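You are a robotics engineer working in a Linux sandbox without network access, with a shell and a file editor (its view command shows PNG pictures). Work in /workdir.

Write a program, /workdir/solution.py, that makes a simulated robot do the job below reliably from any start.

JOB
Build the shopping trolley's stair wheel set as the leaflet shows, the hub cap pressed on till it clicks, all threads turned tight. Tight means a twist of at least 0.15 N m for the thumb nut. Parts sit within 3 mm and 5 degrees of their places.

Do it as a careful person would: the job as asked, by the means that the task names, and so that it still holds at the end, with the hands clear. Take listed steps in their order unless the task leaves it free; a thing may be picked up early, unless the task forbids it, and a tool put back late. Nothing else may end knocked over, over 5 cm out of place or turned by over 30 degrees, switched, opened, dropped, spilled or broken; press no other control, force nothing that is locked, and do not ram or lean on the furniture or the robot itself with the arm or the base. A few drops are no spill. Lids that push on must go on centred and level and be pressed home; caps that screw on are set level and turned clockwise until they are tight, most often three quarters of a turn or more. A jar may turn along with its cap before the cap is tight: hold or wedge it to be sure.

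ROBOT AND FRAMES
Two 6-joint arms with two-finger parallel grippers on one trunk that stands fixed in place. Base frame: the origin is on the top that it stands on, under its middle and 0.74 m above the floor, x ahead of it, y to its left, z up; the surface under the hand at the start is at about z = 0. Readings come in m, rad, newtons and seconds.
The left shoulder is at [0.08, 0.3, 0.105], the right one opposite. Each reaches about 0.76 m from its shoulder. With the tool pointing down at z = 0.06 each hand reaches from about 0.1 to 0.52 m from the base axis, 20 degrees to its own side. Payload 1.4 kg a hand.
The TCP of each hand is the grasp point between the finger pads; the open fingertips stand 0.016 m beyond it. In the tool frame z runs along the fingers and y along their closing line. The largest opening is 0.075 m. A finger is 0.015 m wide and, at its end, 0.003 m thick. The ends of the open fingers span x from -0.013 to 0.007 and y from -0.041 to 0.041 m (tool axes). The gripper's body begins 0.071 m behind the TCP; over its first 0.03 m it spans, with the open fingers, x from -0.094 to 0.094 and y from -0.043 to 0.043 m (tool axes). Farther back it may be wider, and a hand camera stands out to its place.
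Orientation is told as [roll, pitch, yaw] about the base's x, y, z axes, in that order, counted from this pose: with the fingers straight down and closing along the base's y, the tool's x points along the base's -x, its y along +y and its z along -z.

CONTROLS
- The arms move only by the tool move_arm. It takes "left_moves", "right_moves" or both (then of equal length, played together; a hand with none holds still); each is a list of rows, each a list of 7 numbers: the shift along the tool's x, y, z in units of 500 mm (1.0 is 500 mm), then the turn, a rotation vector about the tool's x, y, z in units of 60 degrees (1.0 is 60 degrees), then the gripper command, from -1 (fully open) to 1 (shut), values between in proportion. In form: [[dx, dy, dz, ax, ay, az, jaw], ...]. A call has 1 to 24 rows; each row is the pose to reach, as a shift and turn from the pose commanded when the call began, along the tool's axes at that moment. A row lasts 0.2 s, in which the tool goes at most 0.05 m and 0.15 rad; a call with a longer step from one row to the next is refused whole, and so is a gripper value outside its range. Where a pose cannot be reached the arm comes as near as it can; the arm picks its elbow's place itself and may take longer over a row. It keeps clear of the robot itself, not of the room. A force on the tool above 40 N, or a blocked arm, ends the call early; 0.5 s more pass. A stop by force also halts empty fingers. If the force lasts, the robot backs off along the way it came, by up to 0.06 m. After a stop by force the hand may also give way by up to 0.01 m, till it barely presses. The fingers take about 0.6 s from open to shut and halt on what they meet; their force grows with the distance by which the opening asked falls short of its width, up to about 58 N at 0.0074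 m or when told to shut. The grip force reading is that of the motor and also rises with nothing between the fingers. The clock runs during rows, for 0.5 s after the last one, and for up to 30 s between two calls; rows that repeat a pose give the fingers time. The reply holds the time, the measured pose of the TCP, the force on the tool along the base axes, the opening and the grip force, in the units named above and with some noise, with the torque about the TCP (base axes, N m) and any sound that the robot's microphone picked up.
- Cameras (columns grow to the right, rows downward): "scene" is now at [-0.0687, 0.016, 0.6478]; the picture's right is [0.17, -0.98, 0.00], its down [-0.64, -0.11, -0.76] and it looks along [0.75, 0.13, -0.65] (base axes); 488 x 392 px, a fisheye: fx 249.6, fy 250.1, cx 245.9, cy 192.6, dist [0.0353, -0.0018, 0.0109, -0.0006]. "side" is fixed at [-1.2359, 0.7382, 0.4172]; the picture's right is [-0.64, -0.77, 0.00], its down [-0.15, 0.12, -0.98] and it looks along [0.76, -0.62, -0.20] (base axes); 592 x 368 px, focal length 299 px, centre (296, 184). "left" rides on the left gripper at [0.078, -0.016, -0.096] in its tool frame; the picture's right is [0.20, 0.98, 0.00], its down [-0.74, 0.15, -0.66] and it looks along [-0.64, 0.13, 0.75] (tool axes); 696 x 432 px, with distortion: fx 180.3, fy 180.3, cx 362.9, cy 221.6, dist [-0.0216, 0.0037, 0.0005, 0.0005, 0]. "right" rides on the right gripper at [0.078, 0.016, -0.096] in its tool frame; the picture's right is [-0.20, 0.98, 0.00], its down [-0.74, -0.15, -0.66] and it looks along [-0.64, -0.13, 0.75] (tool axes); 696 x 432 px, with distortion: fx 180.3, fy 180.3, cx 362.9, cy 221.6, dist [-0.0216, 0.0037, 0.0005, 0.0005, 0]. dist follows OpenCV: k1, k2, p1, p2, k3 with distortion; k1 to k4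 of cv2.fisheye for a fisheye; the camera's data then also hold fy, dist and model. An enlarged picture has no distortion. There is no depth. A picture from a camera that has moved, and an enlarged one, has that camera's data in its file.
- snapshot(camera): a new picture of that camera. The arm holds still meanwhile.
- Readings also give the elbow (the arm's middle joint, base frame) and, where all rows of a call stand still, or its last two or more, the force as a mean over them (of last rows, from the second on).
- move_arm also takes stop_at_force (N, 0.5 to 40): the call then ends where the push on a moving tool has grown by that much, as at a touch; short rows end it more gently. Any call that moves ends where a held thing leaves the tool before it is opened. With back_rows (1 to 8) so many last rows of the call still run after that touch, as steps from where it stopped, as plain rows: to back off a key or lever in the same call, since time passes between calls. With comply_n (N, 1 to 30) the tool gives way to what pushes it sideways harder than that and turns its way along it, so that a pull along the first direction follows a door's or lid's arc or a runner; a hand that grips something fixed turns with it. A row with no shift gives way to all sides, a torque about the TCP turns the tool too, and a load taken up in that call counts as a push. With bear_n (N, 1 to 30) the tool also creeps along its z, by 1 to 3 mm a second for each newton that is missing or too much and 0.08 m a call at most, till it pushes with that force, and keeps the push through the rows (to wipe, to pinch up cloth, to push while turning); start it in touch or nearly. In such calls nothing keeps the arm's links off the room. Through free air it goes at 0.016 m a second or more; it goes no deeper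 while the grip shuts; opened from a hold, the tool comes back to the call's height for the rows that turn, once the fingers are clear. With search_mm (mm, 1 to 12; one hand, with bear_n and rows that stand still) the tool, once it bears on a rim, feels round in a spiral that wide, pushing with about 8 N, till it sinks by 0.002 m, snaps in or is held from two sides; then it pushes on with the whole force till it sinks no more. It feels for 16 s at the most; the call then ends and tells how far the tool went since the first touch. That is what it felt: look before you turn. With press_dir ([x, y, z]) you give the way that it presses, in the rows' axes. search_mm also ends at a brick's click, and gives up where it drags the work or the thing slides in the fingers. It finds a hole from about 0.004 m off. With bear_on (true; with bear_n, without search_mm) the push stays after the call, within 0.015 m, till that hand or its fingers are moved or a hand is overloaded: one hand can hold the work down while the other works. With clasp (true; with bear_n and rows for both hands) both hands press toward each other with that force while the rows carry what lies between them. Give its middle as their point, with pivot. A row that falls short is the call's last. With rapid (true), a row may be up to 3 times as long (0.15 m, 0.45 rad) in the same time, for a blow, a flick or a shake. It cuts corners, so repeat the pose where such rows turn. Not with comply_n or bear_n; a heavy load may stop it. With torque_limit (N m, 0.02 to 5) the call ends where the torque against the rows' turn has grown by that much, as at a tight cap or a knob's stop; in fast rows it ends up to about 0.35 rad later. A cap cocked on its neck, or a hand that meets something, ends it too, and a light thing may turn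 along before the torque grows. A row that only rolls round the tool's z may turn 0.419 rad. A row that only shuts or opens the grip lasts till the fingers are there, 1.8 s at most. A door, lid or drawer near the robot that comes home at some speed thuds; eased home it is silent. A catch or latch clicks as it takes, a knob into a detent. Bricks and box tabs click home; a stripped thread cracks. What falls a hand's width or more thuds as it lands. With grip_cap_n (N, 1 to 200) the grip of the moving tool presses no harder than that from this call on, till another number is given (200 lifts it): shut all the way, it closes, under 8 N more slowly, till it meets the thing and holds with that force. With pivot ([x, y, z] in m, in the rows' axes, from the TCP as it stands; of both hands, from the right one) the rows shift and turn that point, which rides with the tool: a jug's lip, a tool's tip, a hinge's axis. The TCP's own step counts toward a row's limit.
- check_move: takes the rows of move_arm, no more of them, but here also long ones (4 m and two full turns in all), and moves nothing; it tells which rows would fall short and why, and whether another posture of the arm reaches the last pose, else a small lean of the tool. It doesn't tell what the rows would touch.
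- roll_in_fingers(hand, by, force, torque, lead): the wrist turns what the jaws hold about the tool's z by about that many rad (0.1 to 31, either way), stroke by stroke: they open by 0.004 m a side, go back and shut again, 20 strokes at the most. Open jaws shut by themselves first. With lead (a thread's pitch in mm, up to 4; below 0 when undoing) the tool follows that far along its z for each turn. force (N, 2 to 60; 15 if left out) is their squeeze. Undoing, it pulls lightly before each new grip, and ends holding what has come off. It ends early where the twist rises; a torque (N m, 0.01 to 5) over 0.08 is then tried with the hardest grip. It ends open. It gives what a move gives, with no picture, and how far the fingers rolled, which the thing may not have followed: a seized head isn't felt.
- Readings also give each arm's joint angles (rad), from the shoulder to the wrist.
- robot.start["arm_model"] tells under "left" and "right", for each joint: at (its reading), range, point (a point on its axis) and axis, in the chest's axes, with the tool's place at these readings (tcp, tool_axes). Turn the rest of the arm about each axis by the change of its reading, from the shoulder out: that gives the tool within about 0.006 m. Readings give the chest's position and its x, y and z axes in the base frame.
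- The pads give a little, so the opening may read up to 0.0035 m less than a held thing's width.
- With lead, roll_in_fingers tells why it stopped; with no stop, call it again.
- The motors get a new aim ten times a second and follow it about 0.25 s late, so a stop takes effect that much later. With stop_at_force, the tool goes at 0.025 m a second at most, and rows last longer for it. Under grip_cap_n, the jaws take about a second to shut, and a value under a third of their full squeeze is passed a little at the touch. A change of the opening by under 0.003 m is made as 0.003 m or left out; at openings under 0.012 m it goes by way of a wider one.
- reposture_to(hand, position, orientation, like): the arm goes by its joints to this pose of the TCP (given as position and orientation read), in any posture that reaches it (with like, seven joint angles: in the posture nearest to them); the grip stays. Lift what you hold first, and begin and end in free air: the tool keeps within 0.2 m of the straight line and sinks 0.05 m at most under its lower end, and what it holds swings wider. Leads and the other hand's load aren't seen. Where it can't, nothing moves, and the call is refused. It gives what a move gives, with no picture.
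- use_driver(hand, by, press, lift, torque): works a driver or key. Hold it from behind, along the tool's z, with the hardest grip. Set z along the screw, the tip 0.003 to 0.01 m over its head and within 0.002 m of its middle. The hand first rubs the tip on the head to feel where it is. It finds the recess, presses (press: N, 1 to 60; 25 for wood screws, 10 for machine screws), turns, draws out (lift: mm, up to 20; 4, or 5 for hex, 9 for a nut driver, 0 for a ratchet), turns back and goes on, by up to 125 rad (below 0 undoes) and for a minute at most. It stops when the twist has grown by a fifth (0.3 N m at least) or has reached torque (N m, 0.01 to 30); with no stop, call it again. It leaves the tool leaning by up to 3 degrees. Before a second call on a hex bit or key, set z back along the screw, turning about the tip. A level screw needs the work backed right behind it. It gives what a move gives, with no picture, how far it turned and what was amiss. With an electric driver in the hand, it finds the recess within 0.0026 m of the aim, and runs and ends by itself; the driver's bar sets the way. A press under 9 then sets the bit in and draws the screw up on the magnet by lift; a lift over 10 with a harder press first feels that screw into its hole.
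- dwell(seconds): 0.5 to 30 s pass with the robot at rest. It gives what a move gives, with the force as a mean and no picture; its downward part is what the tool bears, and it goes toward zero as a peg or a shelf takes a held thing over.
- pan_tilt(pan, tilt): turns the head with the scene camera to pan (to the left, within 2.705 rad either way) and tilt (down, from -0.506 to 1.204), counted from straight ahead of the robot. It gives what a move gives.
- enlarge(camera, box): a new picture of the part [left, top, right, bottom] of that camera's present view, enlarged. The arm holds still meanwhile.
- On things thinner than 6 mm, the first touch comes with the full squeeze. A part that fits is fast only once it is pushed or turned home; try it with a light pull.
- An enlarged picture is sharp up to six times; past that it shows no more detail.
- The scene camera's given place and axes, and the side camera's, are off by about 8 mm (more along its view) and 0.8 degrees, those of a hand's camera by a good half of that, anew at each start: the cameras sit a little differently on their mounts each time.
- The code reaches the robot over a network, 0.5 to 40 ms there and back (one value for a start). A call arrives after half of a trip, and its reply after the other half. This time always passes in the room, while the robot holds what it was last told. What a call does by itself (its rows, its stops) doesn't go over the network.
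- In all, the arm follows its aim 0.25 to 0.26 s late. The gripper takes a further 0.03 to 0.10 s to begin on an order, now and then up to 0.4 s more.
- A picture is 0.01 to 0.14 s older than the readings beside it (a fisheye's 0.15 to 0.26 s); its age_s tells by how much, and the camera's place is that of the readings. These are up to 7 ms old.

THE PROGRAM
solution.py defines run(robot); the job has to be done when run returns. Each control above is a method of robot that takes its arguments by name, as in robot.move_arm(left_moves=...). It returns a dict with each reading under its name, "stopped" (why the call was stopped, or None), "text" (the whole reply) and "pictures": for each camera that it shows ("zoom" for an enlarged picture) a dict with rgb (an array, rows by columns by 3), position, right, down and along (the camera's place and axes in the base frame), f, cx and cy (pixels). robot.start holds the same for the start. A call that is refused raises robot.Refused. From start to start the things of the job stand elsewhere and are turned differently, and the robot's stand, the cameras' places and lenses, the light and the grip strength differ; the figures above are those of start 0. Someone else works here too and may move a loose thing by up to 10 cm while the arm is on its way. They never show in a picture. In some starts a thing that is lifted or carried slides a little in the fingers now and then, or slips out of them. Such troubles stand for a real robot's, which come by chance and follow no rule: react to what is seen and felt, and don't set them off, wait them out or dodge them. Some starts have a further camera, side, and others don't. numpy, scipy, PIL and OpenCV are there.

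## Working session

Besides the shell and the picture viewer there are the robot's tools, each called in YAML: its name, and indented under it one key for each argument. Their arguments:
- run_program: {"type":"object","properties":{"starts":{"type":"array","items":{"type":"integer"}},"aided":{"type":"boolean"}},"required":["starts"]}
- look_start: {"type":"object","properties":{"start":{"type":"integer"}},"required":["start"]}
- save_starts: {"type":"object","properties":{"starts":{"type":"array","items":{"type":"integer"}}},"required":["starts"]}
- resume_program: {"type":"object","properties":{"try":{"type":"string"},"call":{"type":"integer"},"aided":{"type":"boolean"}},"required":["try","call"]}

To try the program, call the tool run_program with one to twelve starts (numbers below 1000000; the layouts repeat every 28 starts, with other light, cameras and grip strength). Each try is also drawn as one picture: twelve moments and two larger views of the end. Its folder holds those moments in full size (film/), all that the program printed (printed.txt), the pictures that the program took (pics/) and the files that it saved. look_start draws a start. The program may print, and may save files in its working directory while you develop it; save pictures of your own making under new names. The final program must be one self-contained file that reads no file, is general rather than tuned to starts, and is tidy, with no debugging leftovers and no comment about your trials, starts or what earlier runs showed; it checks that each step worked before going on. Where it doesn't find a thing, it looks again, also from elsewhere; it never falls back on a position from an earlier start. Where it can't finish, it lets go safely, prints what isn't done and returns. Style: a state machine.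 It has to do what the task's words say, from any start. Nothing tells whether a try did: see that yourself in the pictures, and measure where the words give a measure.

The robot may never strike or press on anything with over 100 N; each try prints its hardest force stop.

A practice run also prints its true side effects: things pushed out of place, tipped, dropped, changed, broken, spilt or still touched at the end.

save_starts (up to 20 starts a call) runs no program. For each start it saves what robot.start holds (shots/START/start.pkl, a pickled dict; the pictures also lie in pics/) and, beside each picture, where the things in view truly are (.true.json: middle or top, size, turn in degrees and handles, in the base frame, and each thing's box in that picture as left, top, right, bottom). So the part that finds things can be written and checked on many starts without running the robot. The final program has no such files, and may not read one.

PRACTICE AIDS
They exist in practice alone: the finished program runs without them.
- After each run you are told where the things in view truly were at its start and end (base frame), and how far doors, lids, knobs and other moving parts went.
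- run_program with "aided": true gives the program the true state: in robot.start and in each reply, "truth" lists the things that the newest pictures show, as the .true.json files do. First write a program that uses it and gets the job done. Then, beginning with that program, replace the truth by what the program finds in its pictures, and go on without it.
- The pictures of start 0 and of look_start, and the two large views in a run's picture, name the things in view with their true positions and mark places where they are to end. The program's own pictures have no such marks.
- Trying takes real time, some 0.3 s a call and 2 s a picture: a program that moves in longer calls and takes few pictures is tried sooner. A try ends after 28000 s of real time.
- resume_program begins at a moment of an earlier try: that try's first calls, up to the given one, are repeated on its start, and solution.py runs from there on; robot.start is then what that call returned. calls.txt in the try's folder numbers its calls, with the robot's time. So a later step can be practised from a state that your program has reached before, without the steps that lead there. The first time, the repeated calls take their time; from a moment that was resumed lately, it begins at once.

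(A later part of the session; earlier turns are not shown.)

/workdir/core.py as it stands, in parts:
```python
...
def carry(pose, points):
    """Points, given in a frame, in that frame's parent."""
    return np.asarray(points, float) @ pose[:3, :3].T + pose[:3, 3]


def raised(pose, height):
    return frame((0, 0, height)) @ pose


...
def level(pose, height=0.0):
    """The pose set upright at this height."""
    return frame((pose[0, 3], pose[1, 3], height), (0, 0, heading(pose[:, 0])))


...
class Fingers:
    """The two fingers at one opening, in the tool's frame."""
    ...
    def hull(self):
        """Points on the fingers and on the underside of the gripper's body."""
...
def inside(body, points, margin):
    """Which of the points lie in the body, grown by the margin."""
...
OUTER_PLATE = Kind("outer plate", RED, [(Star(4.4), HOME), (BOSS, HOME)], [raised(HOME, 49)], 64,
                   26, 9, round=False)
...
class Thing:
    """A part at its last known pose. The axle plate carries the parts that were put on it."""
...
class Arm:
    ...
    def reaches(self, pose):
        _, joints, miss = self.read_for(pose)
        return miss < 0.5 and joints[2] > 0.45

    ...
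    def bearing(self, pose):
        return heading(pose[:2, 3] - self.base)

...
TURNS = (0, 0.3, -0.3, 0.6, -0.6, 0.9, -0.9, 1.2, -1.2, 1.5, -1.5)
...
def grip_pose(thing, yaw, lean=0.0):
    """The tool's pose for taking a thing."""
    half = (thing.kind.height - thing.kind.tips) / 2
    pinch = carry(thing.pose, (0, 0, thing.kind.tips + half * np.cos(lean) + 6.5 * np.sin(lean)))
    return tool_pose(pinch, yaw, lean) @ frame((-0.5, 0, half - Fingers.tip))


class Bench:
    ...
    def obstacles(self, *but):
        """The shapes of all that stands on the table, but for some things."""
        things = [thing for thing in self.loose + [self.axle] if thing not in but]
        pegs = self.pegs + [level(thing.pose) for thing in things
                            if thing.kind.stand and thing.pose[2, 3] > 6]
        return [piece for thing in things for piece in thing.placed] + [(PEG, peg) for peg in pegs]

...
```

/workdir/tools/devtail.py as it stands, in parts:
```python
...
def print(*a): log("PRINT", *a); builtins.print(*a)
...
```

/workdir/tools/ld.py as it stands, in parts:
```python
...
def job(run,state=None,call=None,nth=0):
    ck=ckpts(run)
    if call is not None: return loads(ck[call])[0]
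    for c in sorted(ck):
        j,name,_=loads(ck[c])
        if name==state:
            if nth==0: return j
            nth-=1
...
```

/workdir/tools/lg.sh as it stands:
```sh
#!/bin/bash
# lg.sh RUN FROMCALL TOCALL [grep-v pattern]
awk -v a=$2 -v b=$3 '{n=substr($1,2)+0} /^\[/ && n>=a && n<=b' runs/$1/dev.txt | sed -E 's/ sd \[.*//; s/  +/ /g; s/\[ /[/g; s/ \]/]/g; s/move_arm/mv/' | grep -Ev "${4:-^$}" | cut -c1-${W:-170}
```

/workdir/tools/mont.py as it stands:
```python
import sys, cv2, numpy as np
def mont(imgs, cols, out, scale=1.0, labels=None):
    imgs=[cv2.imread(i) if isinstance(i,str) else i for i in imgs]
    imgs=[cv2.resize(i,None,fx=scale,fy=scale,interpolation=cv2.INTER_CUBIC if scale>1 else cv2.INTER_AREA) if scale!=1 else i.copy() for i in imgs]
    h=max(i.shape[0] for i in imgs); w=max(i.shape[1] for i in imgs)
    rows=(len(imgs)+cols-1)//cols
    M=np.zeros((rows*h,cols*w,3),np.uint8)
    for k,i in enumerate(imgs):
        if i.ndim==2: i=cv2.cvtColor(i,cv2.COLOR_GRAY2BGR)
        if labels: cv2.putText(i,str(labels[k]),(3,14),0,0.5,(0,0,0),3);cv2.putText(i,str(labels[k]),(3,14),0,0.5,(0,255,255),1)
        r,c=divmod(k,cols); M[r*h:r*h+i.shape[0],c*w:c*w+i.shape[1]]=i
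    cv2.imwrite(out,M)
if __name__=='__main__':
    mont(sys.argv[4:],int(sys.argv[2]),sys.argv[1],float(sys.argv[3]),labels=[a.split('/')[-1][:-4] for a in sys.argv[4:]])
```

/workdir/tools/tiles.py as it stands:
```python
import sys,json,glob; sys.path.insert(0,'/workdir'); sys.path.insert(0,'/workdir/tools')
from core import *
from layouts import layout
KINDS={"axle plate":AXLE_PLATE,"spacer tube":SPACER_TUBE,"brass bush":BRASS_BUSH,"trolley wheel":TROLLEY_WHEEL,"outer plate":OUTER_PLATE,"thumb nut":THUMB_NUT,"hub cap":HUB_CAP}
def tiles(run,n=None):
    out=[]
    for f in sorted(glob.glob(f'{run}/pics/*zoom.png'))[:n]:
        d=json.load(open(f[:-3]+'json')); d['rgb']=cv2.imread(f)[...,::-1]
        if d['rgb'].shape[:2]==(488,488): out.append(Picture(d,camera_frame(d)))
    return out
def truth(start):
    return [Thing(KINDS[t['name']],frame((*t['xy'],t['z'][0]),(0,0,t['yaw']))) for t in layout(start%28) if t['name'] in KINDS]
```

```bash
cd /workdir && W=200 tools/lg.sh 024_start58 100 175 "^$" | cut -c1-200 | head -70; ls runs/024_start58/fit*_c116.jpg runs/024_start58/fit*_c15[0-9].jpg
```

```text
[100 174s] fit 29 sight<verify match 0.48 n 48 step [0.49 -5.6 0.33 0.08 0.07 -0.]
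[100 174s] fit 30 sight<verify match 0.81 n 81 step [-0.6 0.27 -0.02 -0.02 -0.13 -0.]
[100 174s] verified True spacer tube T(-2,-13,-0.0|z12 y-58)
[100 174s] STATE choose 
[100 174s] STATE verify 
[101 176s] mv 5 [167.9 9.5 132.5] F [0.2, 1.4, 0.1] M [0.02, 0.01, -0.03] w 75.0 0.2 
[102 176s] fit 31 sight<verify match 0.45 n 31 step [-10.58 8.59 0.06 -0.02 0.05 0.]
[102 176s] fit 32 sight<verify match 0.78 n 54 step [-7.58 1.16 0.14 0.06 0.17 0.]
[103 176s] fit 33 sight<verify match 0.43 n 30 step [0.75 -3.8 0.1 -0.02 0.16 0.]
[103 176s] fit 34 sight<verify match 0.80 n 55 step [-0.05 0.09 0.12 0.02 0.22 0.]
[103 176s] verified True brass bush T(1,-11,0.1|z12 y-58)
[103 176s] STATE choose 
[103 176s] STATE verify 
[104 178s] mv 3 [175. 11.1 132.] F [0.3, -1.5, 0.3] M [0.02, -0.02, 0.02] w 75.0 0.1 
[105 178s] fit 35 sight<verify match 0.45 n 29 step [-5.78 -5.7 -0. 0.05 -0.07 0.]
[105 178s] fit 36 sight<verify match 0.69 n 43 step [-7.79 -0.2 0.09 0.01 0.05 -0.]
[106 178s] fit 37 sight<verify match 0.40 n 25 step [2. -3.08 0.12 -0.03 0.14 0.]
[106 178s] fit 38 sight<verify match 0.69 n 43 step [-0.05 0.12 0.06 -0.01 0.08 0.]
[106 178s] verified True brass bush T(2,-11,0.1|z12 y-58)
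[106 178s] STATE choose 
[106 178s] STATE verify 
[107 180s] mv 3 [180.6 13.3 131.] F [2.0, -3.3, 2.7] M [0.08, 0.05, -0.03] w 75.0 0.0 
[108 180s] fit 39 sight<verify match 0.60 n 34 step [-5.3 -8.16 0.01 0.03 -0.01 0.]
[108 180s] fit 40 sight<verify match 0.80 n 45 step [-8.2 -0.92 0.17 0.02 -0.05 0.]
[109 180s] fit 41 sight<verify match 0.55 n 31 step [-0.17 0.55 -0.02 -0.04 0.07 0.]
[109 180s] fit 42 sight<verify match 0.82 n 46 step [-0.41 -0.03 0.16 0.01 -0.02 0.]
[109 180s] verified True brass bush T(0,-12,0.2|z12 y-58)
[109 180s] STATE choose 
[109 180s] STATE arrange 
[110 182s] mv 8 [293.8 94.3 133.6] F [-1.2, 0.4, -0.6] M [-0.02, 0.0, -0.03] w 75.0 0.0 
[111 182s] fit 43 sight<sight_axle match 0.16 n 60 step [-4.67 7.92 0.11 -0.04 0.02 2.53]
[112 182s] fit 44 sight<sight_axle match 0.92 n 346 step [-12.48 22.86 0.25 0.01 0.02 0.03]
[112 182s] arrange [0. 0.] 8.093724438100778e-08
[112 182s] STATE choose 
[112 182s] STATE approach spacer tube
[114 188s] mv 17 [266.7 -223. 101.6] F [4.2, -8.5, 2.6] M [0.05, 0.03, -0.04] w 42.0 0.0 
[115 190s] mv 2 [267.3 -221.9 97.7] F [0.8, -1.1, -0.3] M [0.03, 0.01, 0.01] w 42.0 0.0 
[116 190s] fit 45 sight<approach match 0.43 n 38 step [-0.38 -3.77 -0. -0.02 0.06 0.]
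[116 190s] fit 46 sight<approach match 0.54 n 47 step [-1.91 3. -0.69 0.05 0.08 -0.]
[116 190s] PRINT In 'approach': the spacer tube is no longer where it was.
[116 190s] STATE recover spacer tube
[117 191s] mv 2 [266.8 -222.9 98.9] F [-0.1, -1.3, 0.1] M [0.03, 0.05, 0.01] w 42.0 0.0 
[118 192s] mv 2 [266.9 -224.2 101.9] F [-0.5, 1.6, -1.1] M [-0.02, 0.02, 0.01] w 42.0 0.0 
[119 193s] mv 1 [267.1 -224.2 102.1] F [-0.2, 1.3, 0.0] M [0.02, 0.03, -0.01] w 56.0 0.0 
[120 194s] mv 6 [267.6 -222.9 141.3] F [-0.5, 2.6, -1.5] M [0.02, -0.01, 0.02] w 56.0 0.0 
[121 195s] mv 2 [383.9 -300.6 334.3] F [0.5, 0.2, -0.8] M [-0.01, 0.0, -0.03] w 75.0 0.1 
[121 195s] STATE choose spacer tube
[121 195s] STATE search 
[122 201s] mv 24 [400.8 269.9 308.7] F [3.7, -0.2, 4.0] M [-0.02, 0.07, -0.01] w 56.0 0.0 
[123 202s] mv 4 [378.2 316. 329.8] F [-0.1, -1.0, 0.1] M [0.04, -0.02, 0.0] w 56.0 0.1 
[124 203s] pan_tilt {'pan': 1.3, 'tilt': 0.78} [378.2 316. 329.8] F [0.7, -0.9, 0.7] M [0.05, -0.04, 0.04] w 56.0 0.0 
[126 205s] pan_tilt {'pan': 0.65, 'tilt': 0.78} [378.2 316. 329.8] F [0.8, -0.9, 1.0] M [0.02, 0.0, -0.01] w 56.0 0.1 
[128 206s] pan_tilt {'pan': 0, 'tilt': 0.78} [378.2 316. 329.8] F [1.1, -1.1, 1.6] M [-0.02, -0.06, 0.06] w 56.0 0.0 
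[130 208s] pan_tilt {'pan': -0.65, 'tilt': 0.78} [378.1 316.1 329.8] F [0.4, -1.3, 0.2] M [-0.01, -0.02, 0.0] w 56.0 0.0 
[132 209s] pan_tilt {'pan': -1.3, 'tilt': 0.78} [378.1 316.1 329.8] F [0.6, 0.0, 0.2] M [-0.02, 0.01, 0.03] w 56.0 0.1 
[134 211s] pan_tilt {'pan': -0.9, 'tilt': 1.13} [378.1 316.1 329.8] F [0.2, -0.4, 0.7] M [0.0, 0.02, 0.01] w 56.0 0.1 
[136 212s] pan_tilt {'pan': 0, 'tilt': 1.13} [378.1 316.1 329.8] F [0.7, -0.9, 1.1] M [-0.01, -0.01, 0.03] w 56.0 0.1 
[138 214s] pan_tilt {'pan': 0.9, 'tilt': 1.13} [378.1 316.2 329.7] F [0.3, -0.9, 1.0] M [0.0, 0.03, 0.01] w 56.0 0.0 
[139 214s] leads [('space', 'T(13,-14,0.0|z12 y-58)'), ('space', 'T(7,-8,0.0|z12 y-58)'), ('space', 'T(9,-9,0.0|z12 y-58)'), ('space', 'T(9,-9,0.0|z12 y-58)'), ('space', 'T(89,-340,0.0|z12 y-58)')]
[139 214s] STATE choose 
[139 214s] STATE verify 
[140 222s] mv 19 [189.8 18.1 132.4] F [0.3, 0.7, 0.8] M [0.01, 0.01, 0.03] w 75.0 0.1 
[141 222s] fit 47 sight<verify match 0.56 n 46 step [-12.99 -10.56 0.02 0.08 -0.04 0.]
[141 222s] fit 48 sight<verify match 0.89 n 72 step [-14.83 0.21 0.01 -0.06 -0.07 -0.]
[142 222s] fit 49 sight<verify match 0.52 n 43 step [3.82 -6.81 0.39 0. -0.01 -0.]
[142 222s] fit 50 sight<verify match 0.89 n 72 step [-0.07 0.06 0.01 -0.04 -0.11 -0.]
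[142 222s] verified True spacer tube T(-2,-13,0.0|z12 y-58)
[142 222s] STATE choose 
[142 222s] STATE approach spacer tube
[144 227s] mv 14 [267.2 -222. 100.2] F [0.9, -1.5, 1.5] M [-0.02, -0.03, 0.0] w 42.0 0.1 
runs/024_start58/fit045_c116.jpg
runs/024_start58/fit046_c116.jpg
runs/024_start58/fit055_c153.jpg
runs/024_start58/fit056_c153.jpg
```

```bash
cd /workdir && W=200 tools/lg.sh 024_start58 144 160 "^$" | cut -c1-200 | head -30; python3 tools/mont.py /tmp/m.jpg 2 1.0 runs/024_start58/fit046_c116.jpg runs/024_start58/fit054_*.jpg runs/024_start58/fit055_c153.jpg runs/024_start58/fit056_c153.jpg
```

```text
[144 227s] mv 14 [267.2 -222. 100.2] F [0.9, -1.5, 1.5] M [-0.02, -0.03, 0.0] w 42.0 0.1 
[145 227s] fit 51 sight<approach match 0.44 n 40 step [-0.51 -3.81 -0.13 -0.01 0.05 0.]
[145 227s] fit 52 sight<approach match 0.56 n 50 step [-1.86 2.67 -0.7 0.03 0.09 -0.]
[146 229s] mv 3 [265.1 -220.3 81.9] F [1.4, -2.4, 0.4] M [0.0, 0.01, -0.02] w 42.0 0.1 
[147 229s] fit 53 sight<approach match 0.43 n 36 step [6.22 -6.51 0.16 0.01 0.01 -0.]
[147 229s] fit 54 sight<approach match 0.59 n 48 step [0.49 -0.3 -0.77 -0.07 0.11 -0.]
[147 229s] part T(-4,-10,-0.8|z12 y-58) grip 0.0010044980660535163 36.0
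[147 229s] STATE grasp spacer tube
[148 230s] mv 5 [264.2 -220.9 61.] F [1.1, -2.1, 0.3] M [0.0, 0.03, -0.03] w 42.0 0.1 
[149 232s] mv 2 [264.7 -219.9 57.9] F [2.3, -5.1, 0.9] M [0.01, 0.05, -0.03] w 42.0 0.1 
[150 232s] mv 2 [264.5 -219.9 57.7] F [0.6, -2.0, 0.5] M [-0.02, 0.03, 0.0] w 42.0 0.1 
[151 233s] mv 2 [265. -219.8 59.4] F [0.7, -2.1, 1.0] M [-0.06, -0.02, 0.0] w 42.0 0.0 
[152 235s] mv 1 {'grip_cap_n': 30} [267.6 -218.5 62.8] F [3.2, -10.1, 2.0] M [0.1, -0.03, -0.05] w 22.7 29.4 
[153 235s] fit 55 fit_held<<genexpr> match 0.44 n 33 step [-2.68 2.62 -0.11 -0.4 2.23 0.]
[153 235s] fit 56 fit_held<<genexpr> match 0.36 n 28 step [-0.53 1.21 -4.02 -0.29 1.34 0.]
[153 235s] PRINT In 'grasp': the spacer tube does not lie in the fingers as it should.
[153 235s] STATE recover spacer tube
[154 236s] mv 2 [266.4 -219.3 63.3] F [0.8, 0.8, -0.2] M [0.01, 0.0, 0.03] w 22.7 28.7 
[155 237s] mv 2 [265.6 -219.5 63.3] F [0.0, 1.1, -0.4] M [0.05, -0.01, 0.02] w 22.7 29.1 
[155 237s] foot [-306.84 -63.3 11.47 0.04 0.23 -70.23] push -0.4
[156 240s] mv 13 [266.5 -217.6 138.3] F [-0.6, 0.0, 0.3] M [0.0, -0.01, -0.02] w 22.7 29.2 
[156 240s] STATE bring spacer tube
[158 244s] mv 15 [303.2 93.2 115.5] F [3.1, -1.0, 1.1] M [-0.04, -0.02, -0.01] w 22.7 29.7 
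[158 244s] Traceback (most recent call last):
[158 244s] cpu 78.226948581 real 358.0837194919586 calls 158
```

View /tmp/m.jpg

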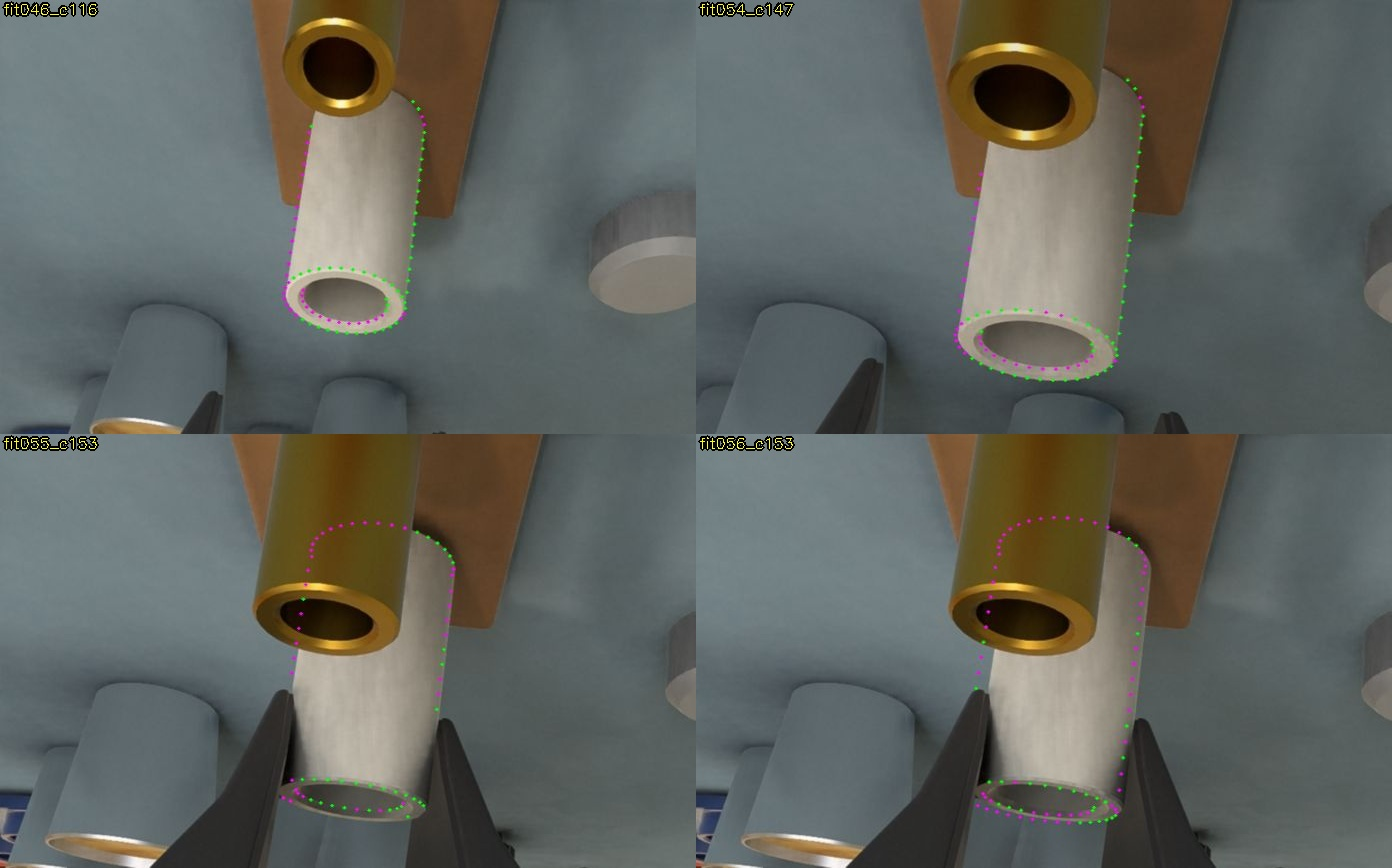

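```bash
cd /workdir && N=$(grep "STATE arrange" runs/024_start56/dev.txt | sed -n 2p | sed -E 's/^\[([0-9]+).*/\1/'); W=230 tools/lg.sh 024_start56 $N $((N+16)) | head -24; echo; grep -E "SITS" runs/024_start81/dev.txt | cut -c1-120; cat > /tmp/s1.py <<'E'
import sys; sys.path.insert(0,'/workdir/tools')
from ld import *; from core import *
j=job('024_start56','arrange',nth=1); arm=j.arm; ax=j.axle
print(ax.pose[:3,3], norm(ax.pose[:2,3]-arm.base), j.part)
for t in TURNS:
    pose=grip_pose(Thing(OUTER_PLATE,level(ax.pose,50)),arm.bearing(ax.pose)+t)
    hand=carry(pose,Fingers(26+18).hull()); ins=inside(j.obstacles(None),hand,3)
    print(t,ins.sum(),carry(inv(ax.pose),hand[ins])[:2].tolist(),arm.reaches(pose),arm.reaches(raised(pose,40)))
E
python3 /tmp/s1.py
```

```text
[668 693s] fit 259 sight<sight_axle match 0.71 n 398 step [1.37 -1.57 0.69 -0.32 0.06 0.45]
[668 693s] fit 260 sight_seated<inspect match 0.95 n 35 step [-0.01 0.09 0.61 -0.25 -0.14 0.]
[668 693s] SITS thumb nut [-0.01 0.09 6.16 -0.25 -0.14 0.] T(7,-9,0.2|z63 y136)
[668 693s] STATE choose thumb nut
[668 693s] STATE arrange 
[669 699s] mv 21 [230.8 344.8 129.6] F [1.8, -0.7, 1.0] M [0.03, 0.0, -0.04] w 37.8 0.1 
[670 699s] fit 261 sight<sight_axle match 0.72 n 383 step [-0.81 0.95 0.3 -0.04 0.03 0.45]
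[670 699s] arrange [0. 0.] 0.19999956330415689
[670 699s] PRINT In 'arrange': there is no room to take the axle plate.
[670 699s] STATE recover 
[671 700s] mv 2 [230.7 345.2 129.6] F [0.4, 0.5, -0.4] M [0.01, 0.06, 0.01] w 37.8 0.1 
[672 701s] mv 2 [230.8 345.2 129.6] F [-1.7, -0.5, 0.3] M [0.01, -0.01, 0.03] w 37.8 0.0 
[673 702s] mv 1 [230.7 345.3 129.6] F [-1.7, -1.1, -1.1] M [-0.02, -0.03, 0.02] w 51.8 0.1 
[674 703s] mv 2 [230.7 345.3 129.6] F [-0.8, -0.5, -0.2] M [0.0, 0.01, 0.0] w 51.8 0.2 
[675 704s] mv 2 [384.4 -300.8 332.8] F [0.1, 1.0, -0.9] M [-0.02, 0.01, 0.02] w 74.9 0.0 
[675 704s] STATE choose 
[675 704s] STATE arrange 
[676 705s] mv 2 [231. 343.3 129.1] F [-0.3, 0.7, 1.0] M [0.01, 0.02, 0.01] w 51.8 0.1 
[677 705s] fit 262 sight<sight_axle match 0.72 n 397 step [-1.08 0.16 0.39 0.01 0.01 -0.31]
[677 705s] arrange [0. 0.] 0.20000001384740215
[677 705s] PRINT In 'arrange': there is no room to take the axle plate.
[677 705s] STATE recover 
[678 707s] mv 2 [231. 343.6 129.1] F [-0.5, 0.3, -1.0] M [0.04, 0.01, 0.03] w 51.8 0.0 
[679 708s] mv 2 [231. 343.6 129.1] F [-1.2, -0.2, -1.2] M [0.02, -0.02, 0.06] w 51.8 0.2 

[129 155s] SITS spacer tube [-0.13  0.46  0.55  0.01 -0.14 -0.  ] T(1,-3,0.6|z7 y-20)
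[179 200s] SITS brass bush [ 0.1   0.36 -0.46 -0.03 -0.41  0.  ] T(2,-2,-0.6|z7 y-14)
[222 239s] SITS brass bush [-0.17 -0.25  1.21 -0.07  0.35  0.  ] T(1,-2,1.5|z7 y-6)
[260 274s] SITS brass bush [-0.24  0.42  1.06 -0.    0.49  0.  ] T(1,-2,1.1|z7 y-30)
[310 321s] SITS wheel [ 0.14  0.04 -0.22 -0.03  0.3   0.  ] T(2,-2,0.1|z7 y-161)
[397 407s] SITS wheel [-0.47  0.08  0.38  0.16  0.39  0.  ] T(2,-2,0.4|z7 y176)
[447 455s] SITS wheel [ 0.42  1.06 -0.23 -0.01  0.22  0.  ] T(2,-3,0.1|z7 y178)
[488 493s] SITS outer plate [-0.14 -0.27  1.86 -1.34  1.22 -0.16] T(2,-2,4.2|z47 y2)
[533 530s] SITS thumb nut [ 0.06 -0.07  6.61  0.35  0.24  0.  ] T(3,-2,-0.0|z63 y130)
[547 540s] SITS thumb nut [ 0.07 -0.08  6.39  0.3   0.28  0.  ] T(3,-2,-0.6|z63 y130)
[592 581s] SITS thumb nut [-0.01 -0.02  7.05  0.24 -0.02  0.  ] T(4,-1,0.0|z63 y148)
[606 590s] SITS thumb nut [ 0.07 -0.    7.35 -0.05  0.29  0.  ] T(4,-2,0.6|z63 y148)
[614 601s] SITS thumb nut [ 0.02 -0.04  6.9   0.34  0.11 -0.  ] T(4,-2,0.5|z62 y-29)
[620 612s] SITS thumb nut [-0.12 -0.04  6.39  0.48 -0.24 -0.  ] T(4,-2,-0.5|z62 y155)
[678 661s] SITS thumb nut [ 0.12 -0.12  8.78  0.36  0.43  0.  ] T(3,-1,1.6|z63 y95)
[692 670s] SITS thumb nut [ 0.17 -0.23  6.39  0.73  0.58 -0.  ] T(3,-2,-0.2|z63 y95)
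[261.3 336.    0.7] 204.57585109555387 None
0 20 [[-22.444002383091743, -0.044000291692327664, 58.28485395575242], [-25.21925185710097, 0.509976561385713, 58.28479681114307]] True True
0.3 20 [[-21.529023249386654, -6.669507922761738, 58.24841801831937], [-24.344028868105994, -6.960402268046266, 58.2435347345702]] True True
-0.3 20 [[-21.360115664380515, 6.555966840052008, 58.323444147595666], [-23.847704223556462, 7.905329789089421, 58.32821824668392]] True True
0.6 20 [[-18.696910624241383, -12.728719188898765, 58.217391049072056], [-21.300216319544518, -13.838500007038078, 58.20811783537671]] True True
-0.6 20 [[-18.374183465748473, 12.540838064952595, 58.36074144694305], [-20.351902232763564, 14.56505253645372, 58.36992033367581]] True True
0.9 20 [[-14.200648693717284, -17.680382793552837, 58.194544594767216], [-16.35970892114119, -19.509916669268648, 58.181709799687155]] True True
-0.9 20 [[-13.752930217643183, 17.376002660939264, 58.3934141971246], [-15.044115465183381, 19.89425160478413, 58.40617794888706]] True True
1.2 20 [[-8.441875145070583, -21.08218137421835, 58.18191946112543], [-9.96382748472314, -23.468041495204375, 58.16666957867991]] True True
-1.2 20 [[-7.9091587094649185, 20.629549774987254, 58.41854383867425], [-8.398472704841424, 23.416885513000125, 58.43375230753513]] True True
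1.5 20 [[-1.9350040683275154, -22.63024239509508, 58.180643413734096], [-2.683897050464026, -25.359306982434475, 58.16434067050399]] True True
-1.5 20 [[-1.3648756458195237, 22.010849733279258, 58.43388561555476], [-1.0086094271253785, 24.818287865369427, 58.45018027428535]] True True
```

```bash
cd /workdir && ls runs/024_start81 | grep -v "^fit" ; W=200 tools/lg.sh 024_start81 470 490 "fit " | head -50; python3 tools/mont.py /tmp/m.jpg 2 1.0 $(ls runs/024_start81/fit*_c488.jpg | tail -1) $(ls runs/024_start81/fit*_c447.jpg | tail -1) runs/024_start81/fit276_*.jpg $(ls runs/024_start81/fit*_c692.jpg | head -1)
```

```text
calls.txt
ckpt.pkl
dev.txt
film
film.png
pics
printed.txt
solution.py
[470 476s] foot [-0.61 -0.39 68.02 -0.1 0.01 0.14] push 0.8
[471 478s] mv 2 [290.4 174.5 90.7] F [-0.5, -1.8, 0.0] M [0.05, 0.03, 0.06] w 24.5 30.3 
[472 478s] foot [-0.26 -0.34 66.99 -0.18 -0.08 0.15] push 0.0
[473 478s] held [0.75 -0.13 22.48 -68.18 -166.54 -0.19]
[473 478s] foot [-0.29 -0.36 67. -0.15 -0.05 0.16] push 0.0
[473 478s] STATE enter outer plate
[473 478s] foot [-0.29 -0.36 67. -0.15 -0.05 0.16] push 0.0
[473 478s] foot [-0.29 -0.36 67. -0.15 -0.05 0.16] push 0.0
[474 479s] mv 2 [291. 174.5 88.7] F [-3.5, 1.7, -0.9] M [-0.03, 0.05, 0.06] w 24.5 30.6 
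[474 479s] foot [0.33 -0.38 65.01 -0.18 -0.1 -0.24] push -0.9
[474 479s] foot [0.33 -0.38 65.01 -0.18 -0.1 -0.24] push -0.9
[475 480s] mv 2 [291.3 174.1 86.2] F [1.2, -0.2, 0.8] M [0.02, 0.01, -0.02] w 24.5 30.0 
[475 480s] foot [0.61 -0.66 62.47 0.14 -0.18 -0.36] push 0.8
[475 480s] foot [0.61 -0.66 62.47 0.14 -0.18 -0.36] push 0.8
[476 481s] mv 2 [291.4 174.9 82.9] F [0.4, -1.3, 0.1] M [0.02, 0.0, 0.0] w 24.5 30.5 
[476 481s] foot [0.75 0.16 59.19 0.14 -0.18 -0.07] push 0.1
[476 481s] STATE push_home outer plate
[476 481s] foot [0.75 0.16 59.19 0.14 -0.18 -0.07] push 0.1
[476 481s] foot [0.75 0.16 59.19 0.14 -0.18 -0.07] push 0.1
[477 482s] mv 3 [291.3 174.4 79.7] F [2.6, -1.7, 4.6] M [-0.17, 0.1, -0.01] w 24.5 30.1 
[477 482s] foot [0.66 -0.36 56. 0.02 -0.3 -0.07] push 4.6
[477 482s] foot [0.66 -0.36 56. 0.02 -0.3 -0.07] push 4.6
[478 483s] mv 2 [290.8 174.2 78.2] F [1.1, -0.7, 5.8] M [-0.27, 0.1, 0.04] w 24.5 30.0 
[478 483s] foot [0.06 -0.77 54.53 -0.63 0.02 -0.07] push 5.8
[478 483s] foot [0.06 -0.77 54.53 -0.63 0.02 -0.07] push 5.8
[479 484s] mv 2 [290.7 173.8 77.1] F [2.0, 0.7, 7.2] M [-0.38, 0.16, 0.0] w 24.5 30.0 
[479 484s] foot [-0.04 -1.24 53.46 -0.83 -0.02 -0.07] push 7.2
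[479 484s] foot [-0.04 -1.24 53.46 -0.83 -0.02 -0.07] push 7.2
[480 485s] mv 2 [290.6 173.7 76.8] F [0.5, 0.2, 9.6] M [-0.47, 0.19, -0.04] w 24.5 30.3 
[480 485s] foot [-0.12 -1.3 53.15 -0.75 -0.1 -0.07] push 9.6
[480 485s] foot [-0.12 -1.3 53.15 -0.75 -0.1 -0.07] push 9.6
[481 486s] mv 2 [290.4 174. 76.1] F [2.0, 0.3, 12.3] M [-0.59, 0.33, -0.01] w 24.5 30.1 
[481 486s] foot [-0.31 -1. 52.45 -0.75 -0.1 0.15] push 12.3
[481 486s] foot [-0.31 -1. 52.45 -0.75 -0.1 0.15] push 12.3
[482 487s] mv 2 [290.5 173.9 75.4] F [0.1, 0.7, 13.4] M [-0.62, 0.31, -0.02] w 24.5 30.5 
[482 487s] foot [-0.24 -1.08 51.75 -0.71 -0.06 0.15] push 13.4
[482 487s] foot [-0.24 -1.08 51.75 -0.71 -0.06 0.15] push 13.4
[483 488s] mv 2 [290.4 173.7 73.7] F [0.9, 2.2, 15.0] M [-0.65, 0.4, -0.03] w 24.5 30.0 
[483 488s] foot [-0.38 -1.16 50.03 -0.43 -0.02 0.04] push 15.0
[484 489s] mv 5 [290. 173.5 74.9] F [0.6, 0.4, 2.3] M [0.0, 0.05, 0.0] w 24.5 30.3 
[485 490s] mv 2 [289.9 173.4 74.9] F [-0.1, 0.4, 1.1] M [-0.06, 0.04, 0.0] w 24.5 30.4 
[485 490s] STATE release outer plate
[485 490s] foot [-0.9 -1.52 51.24 -0.63 0.02 0.04] push 1.1
[486 491s] mv 1 [289.8 173.4 74.9] F [-0.1, -0.6, 0.1] M [0.0, -0.02, -0.03] w 37.6 0.0 
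[487 493s] mv 5 [288.4 174.5 102.2] F [-0.4, 0.8, -1.7] M [-0.02, -0.02, 0.02] w 37.6 0.1 
[487 493s] STATE inspect outer plate
[488 493s] SITS outer plate [-0.14 -0.27 1.86 -1.34 1.22 -0.16] T(2,-2,4.2|z47 y2)
[488 493s] STATE choose outer plate
[488 493s] STATE approach thumb nut
[490 497s] mv 16 [365.7 349.9 56.1] F [0.4, -0.4, 0.4] M [0.0, 0.01, 0.03] w 43.5 0.1 
```

View /tmp/m.jpg

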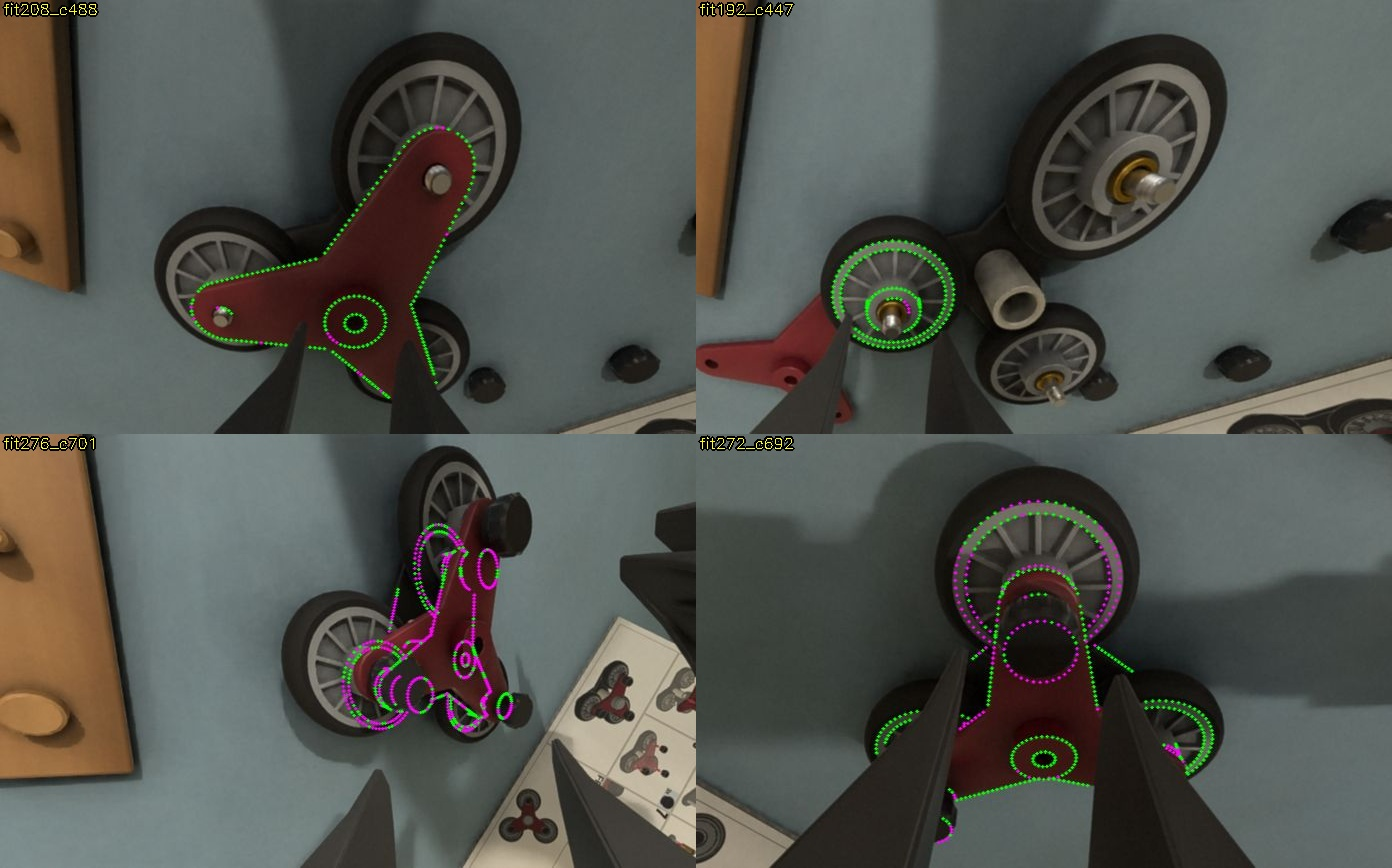

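```bash
cd /workdir && grep -E "sight_axle|STATE (bring|release|inspect|recover)|PRINT" runs/024_start81/dev.txt | awk '{n=substr($1,2)+0} n>=290 && n<=490' | sed -E 's/ step.*//; s/  +/ /g' | cut -c1-110; ls runs/024_start81/pics | tail -3; ls runs/024_start81/film
```

```text
[290 302s] fit 139 sight<sight_axle match 0.75 n 332
[292 303s] fit 140 sight<sight_axle match 0.76 n 337
[307 318s] STATE release wheel
[309 321s] STATE inspect wheel
[310 321s] fit 143 sight<sight_axle match 0.78 n 515
[326 337s] STATE bring wheel
[328 339s] PRINT In 'bring': the left arm stopped short: stopped in row 4 (left hand): the held thing left the
[328 339s] STATE recover wheel
[365 378s] STATE bring wheel
[369 383s] fit 161 sight<sight_axle match 0.90 n 228
[371 385s] fit 162 sight<sight_axle match 0.88 n 241
[373 386s] fit 163 sight<sight_axle match 0.89 n 248
[375 388s] fit 164 sight<sight_axle match 0.87 n 238
[377 389s] fit 165 sight<sight_axle match 0.84 n 235
[379 390s] fit 166 sight<sight_axle match 0.86 n 240
[381 391s] fit 167 sight<sight_axle match 0.84 n 233
[394 404s] STATE release wheel
[396 407s] STATE inspect wheel
[397 407s] fit 170 sight<sight_axle match 0.74 n 459
[412 423s] STATE bring wheel
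[416 429s] fit 181 sight<sight_axle match 0.84 n 563
[418 431s] fit 182 sight<sight_axle match 0.81 n 545
[420 432s] fit 183 sight<sight_axle match 0.83 n 547
[422 434s] fit 184 sight<sight_axle match 0.82 n 542
[424 435s] fit 185 sight<sight_axle match 0.82 n 538
[426 436s] fit 186 sight<sight_axle match 0.82 n 537
[428 438s] fit 187 sight<sight_axle match 0.82 n 538
[430 439s] fit 188 sight<sight_axle match 0.82 n 534
[444 452s] STATE release wheel
[446 455s] STATE inspect wheel
[447 455s] fit 191 sight<sight_axle match 0.74 n 672
[462 470s] STATE bring outer plate
[466 473s] fit 201 sight<sight_axle match 0.67 n 195
[468 475s] fit 202 sight<sight_axle match 0.70 n 192
[470 476s] fit 203 sight<sight_axle match 0.73 n 185
[472 478s] fit 204 sight<sight_axle match 0.72 n 185
[485 490s] STATE release outer plate
[487 493s] STATE inspect outer plate
[488 493s] fit 207 sight<sight_axle match 0.70 n 399
813_zoom.png
817_zoom.json
817_zoom.png
00_0s.png
01_46s.png
02_84s.png
03_110s.png
04_155s.png
05_194s.png
06_269s.png
07_333s.png
08_459s.png
09_566s.png
10_744s.png
11_815s.png
```

```bash
cd /workdir && python3 tools/mont.py /tmp/m.jpg 2 1.0 runs/024_start81/fit170_*.jpg runs/024_start81/fit188_*.jpg runs/024_start81/fit191_*.jpg runs/024_start81/fit201_*.jpg; W=150 tools/lg.sh 024_start81 380 447 "fit |foot" | grep -E "mv|STATE" | sed -n '1,16p;44,70p'
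```

```text
[380 391s] mv 2 [257.5 224. 96.1] F [-1.2, 0.2, -1.3] M [-0.01, 0.01, 0.05] w 24.9 30.0 
[382 391s] STATE enter wheel
[383 392s] mv 2 [259.8 224.5 95.4] F [-0.1, -0.4, 1.0] M [0.03, 0.04, 0.03] w 24.9 29.8 
[384 393s] mv 2 [257.9 223.8 93.9] F [1.2, 0.2, 1.0] M [-0.01, 0.0, -0.05] w 24.9 29.6 
[385 394s] mv 2 [257.7 223.4 91.4] F [-1.4, 1.0, 1.0] M [0.01, 0.06, -0.04] w 24.9 29.1 
[385 394s] STATE push_home wheel
[386 395s] mv 3 [258.1 223.8 89.7] F [2.4, -1.4, 6.8] M [0.01, 0.01, 0.0] w 24.9 29.3 
[387 397s] mv 3 [258.3 223.9 83.5] F [0.2, -0.5, 7.1] M [-0.02, 0.02, 0.01] w 24.9 29.7 
[388 398s] mv 3 [258.4 223.4 75.8] F [1.2, -0.3, 7.9] M [-0.09, -0.09, 0.0] w 24.9 30.5 
[389 399s] mv 3 [258.5 223.8 70.6] F [0.4, 0.0, 8.6] M [-0.04, 0.02, -0.01] w 24.9 29.7 
[390 400s] mv 3 [258.1 223.2 66.7] F [-0.1, -0.2, 13.3] M [-0.03, -0.01, 0.01] w 24.9 29.3 
[391 401s] mv 3 [256. 223.8 51.6] F [0.2, 1.7, 9.0] M [-0.18, -0.02, 0.02] w 24.9 29.5 
[392 402s] mv 2 [256.1 224.3 51.5] F [0.8, -0.1, 11.2] M [-0.09, 0.08, 0.02] w 24.9 29.7 
[393 403s] mv 4 [255.7 224.3 52.1] F [1.0, -0.8, 1.2] M [0.0, 0.06, -0.02] w 24.9 29.7 
[394 404s] mv 2 [255.6 223.9 52.3] F [1.3, -0.7, -0.4] M [0.0, 0.05, -0.02] w 24.9 29.1 
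[394 404s] STATE release wheel
[432 440s] mv 2 [263.5 119.6 95.7] F [1.3, -0.5, 0.8] M [0.04, -0.01, 0.01] w 24.9 28.9 
[433 441s] mv 2 [263.4 119.7 93.6] F [0.4, -0.7, -0.7] M [0.04, 0.01, 0.0] w 24.9 29.2 
[433 441s] STATE push_home wheel
[434 442s] mv 3 [263.3 119.7 85.2] F [0.1, -0.2, 0.4] M [0.01, 0.05, -0.01] w 24.9 29.9 
[435 443s] mv 3 [262.4 120.2 77.5] F [0.9, -0.2, 0.6] M [0.04, 0.05, -0.02] w 24.9 29.5 
[436 445s] mv 3 [263.4 119.5 70.9] F [0.2, 1.0, 0.0] M [0.01, 0.03, -0.05] w 24.9 29.6 
[437 446s] mv 3 [263. 119.7 62.6] F [0.7, -0.3, 0.5] M [-0.02, 0.01, -0.04] w 24.9 30.1 
[438 447s] mv 2 [262.6 119.6 58.9] F [0.1, 0.8, -0.4] M [-0.01, -0.01, 0.0] w 24.9 29.3 
[439 448s] mv 2 [263.3 119.3 55.7] F [2.1, -1.3, -0.2] M [0.02, 0.05, -0.01] w 24.9 29.9 
[440 448s] mv 2 [262.7 119. 54.8] F [1.1, -0.1, 4.7] M [-0.1, -0.05, 0.02] w 24.9 29.1 
[441 449s] mv 2 [262.8 119.1 54.7] F [3.6, -2.5, 7.4] M [-0.07, 0.03, -0.01] w 24.9 29.8 
[442 450s] mv 2 [262.8 119.2 54.4] F [3.4, -2.5, 10.5] M [0.08, 0.06, 0.0] w 24.9 29.5 
[443 452s] mv 4 [262.5 119.3 55.] F [-0.8, 0.3, -0.2] M [0.01, 0.0, -0.04] w 24.9 30.0 
[444 452s] mv 2 [262.3 119.2 55.] F [-0.1, 0.1, -0.3] M [0.04, -0.01, -0.02] w 24.9 29.2 
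[444 452s] STATE release wheel
[445 454s] mv 1 [262.5 119.4 55.] F [-0.3, 1.1, 0.2] M [-0.01, 0.0, -0.03] w 37.8 0.1 
[446 455s] mv 5 [262.1 120.3 82.6] F [-1.4, 2.1, -2.9] M [-0.04, -0.02, -0.02] w 37.8 0.1 
[446 455s] STATE inspect wheel
[447 455s] STATE choose wheel
[447 455s] STATE approach outer plate
```

View /tmp/m.jpg

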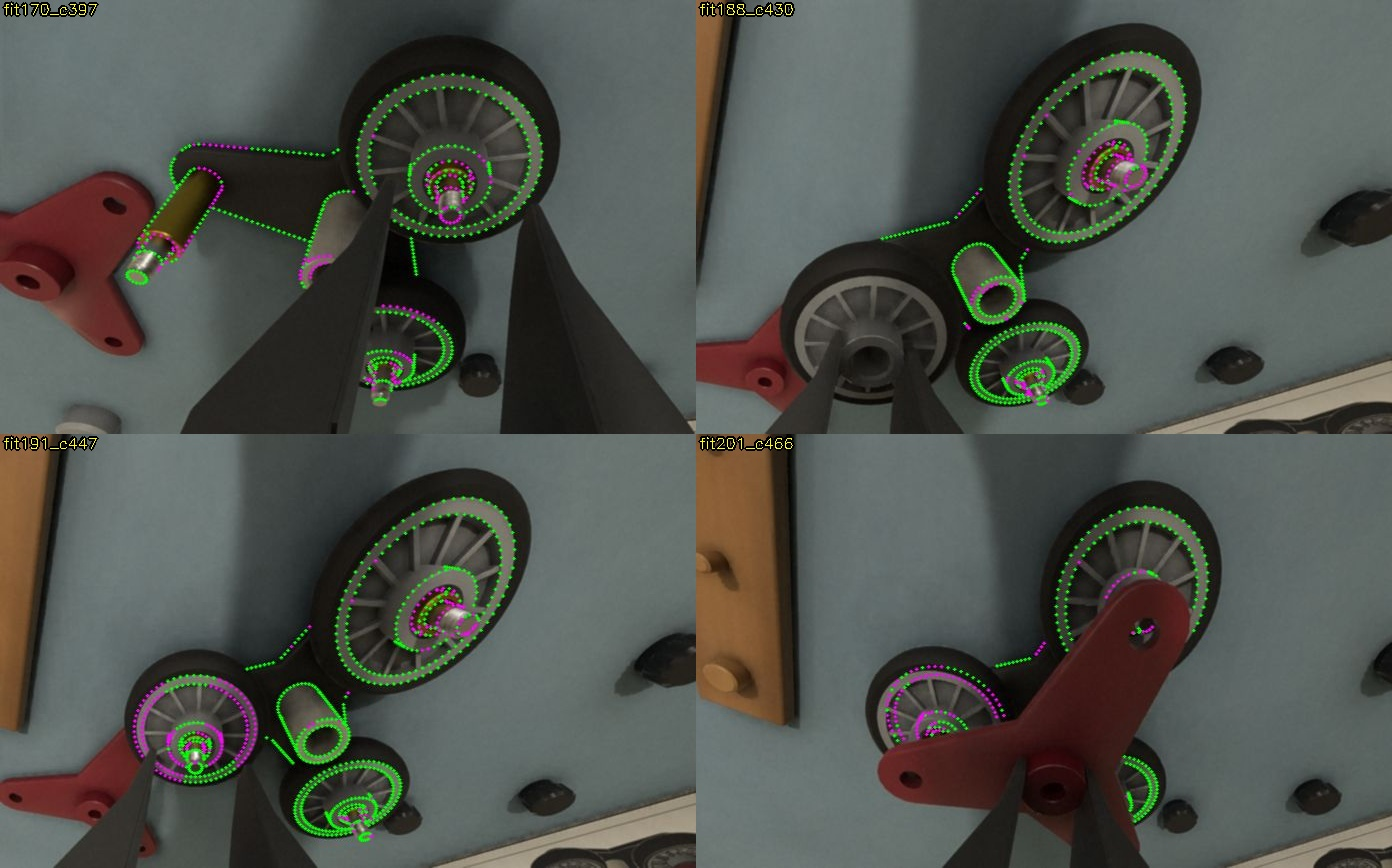

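```bash
cd /workdir && W=150 tools/lg.sh 024_start81 448 466 "fit |foot" | grep -E "mv|STATE"; grep -E "\] arrange" runs/024_start*/dev.txt | cut -c1-100 | awk -F: '!s[$1]++'; cat /tmp/k2.py
```

```text
[450 459s] mv 12 [310. 5.6 58.7] F [0.4, 0.1, 1.0] M [0.0, 0.0, -0.01] w 43.9 0.1 
[451 460s] mv 2 [309.4 5.9 56.1] F [1.1, 0.3, 0.4] M [0.02, 0.02, -0.03] w 43.9 0.0 
[453 461s] mv 3 [292.7 17.8 39.7] F [2.7, -1.3, 0.7] M [0.01, 0.02, -0.03] w 43.9 0.0 
[454 462s] mv 2 [292. 17.7 40.3] F [2.0, 0.1, 0.4] M [0.02, 0.0, -0.03] w 43.9 0.0 
[455 462s] STATE grasp outer plate
[456 464s] mv 4 [293.1 17.3 30.1] F [-0.3, 0.9, 0.0] M [0.02, 0.0, 0.0] w 43.9 0.1 
[457 465s] mv 2 [291.7 18.3 26.5] F [-0.7, 0.6, 2.3] M [0.03, -0.01, 0.06] w 43.9 0.0 
[458 466s] mv 2 [292.4 18.1 26.3] F [1.3, -1.3, 1.2] M [0.0, 0.03, -0.04] w 43.9 0.1 
[459 467s] mv 1 {'grip_cap_n': 30} [291.8 17.7 25.1] F [2.2, -2.6, 1.8] M [0.1, 0.08, -0.06] w 24.5 29.9 
[461 470s] mv 9 [293.4 15.9 54.6] F [1.6, 0.4, -1.5] M [0.01, -0.05, -0.04] w 24.5 30.6 
[462 470s] STATE bring outer plate
[464 473s] mv 12 [288.7 171.1 98.7] F [0.3, -1.2, 0.0] M [-0.02, 0.0, -0.01] w 24.5 30.0 
[466 473s] STATE align outer plate
runs/024_start56/dev.txt:[84 121s] arrange [0. 0.] 0.09999667999541197
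runs/024_start58/dev.txt:[112 182s] arrange [0. 0.] 8.093724438100778e-08
runs/024_start64/dev.txt:[84 119s] arrange [32.  0.] 0.39999711811150146
runs/024_start68/dev.txt:[84 124s] arrange [0. 0.] -2.519417599635298e-07
runs/024_start70/dev.txt:[85 126s] arrange [32.  0.] 1.0438048708846126e-06
runs/024_start79/dev.txt:[105 153s] arrange [32. -8.] 0.29999826011215003
runs/024_start81/dev.txt:[84 116s] arrange [0. 0.] 6.423291947919955e-07
import sys,pickle,time; sys.path.insert(0,'/workdir/tools')
from tiles import *
np.set_printoptions(precision=2,suppress=True)
class R:
    Refused=KeyError
    def check_move(s,**k): return {"text":"every row"}
for n in range(28):
    r=R(); r.start=pickle.load(open(f'/workdir/shots/{n}/start.pkl','rb')); j=Job(r); T=truth(n)
    j.axle=next(t for t in T if t.kind is AXLE_PLATE); j.loose=[t for t in T if t is not j.axle]
    j.arm,j.helper=sorted((j.arm,j.helper),key=lambda a:norm(a.base-j.axle.pose[:2,3]))
    if n==0:
        for yaw in(0,1): print(j.arm.read_for(tool_pose((300,300,100),yaw))[1], j.arm.read_for(tool_pose((300,300,100),0)@frame(spin=(0,0,-yaw)))[1][5])
    p0=j.axle.pose; g,_=j.plan_place([]); out=[n,(g-p0)[:2,3],round(heading((inv(p0)@g)[:,0]),1),round(min(norm((g@a)[:2,3]-j.arm.base) for a in AXLES))]; j.axle.pose=g
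    j.pegs=[level(t.pose) for t in j.loose if t.kind.stand]; j.loose=[t for t in j.loose if t.kind is HUB_CAP]
    nuts=[Thing(THUMB_NUT,s) for s in THUMB_NUT.seats]; j.axle.carried=nuts
    for k in range(2):
        p=j.axle.pose; g,nut=j.plan_place(nuts); j.axle.pose=g; pp=j.pressing_pose(nut)
        out+=['|',(g-p0)[:2,3],round(heading((inv(p)@g)[:,0]),1),round(norm(pp[:2,3]-j.helper.base)),j.helper.reaches(pp),j.helper.reaches(raised(pp,70))]; nuts=[x for x in nuts if x is not nut]
    print(*out)
```

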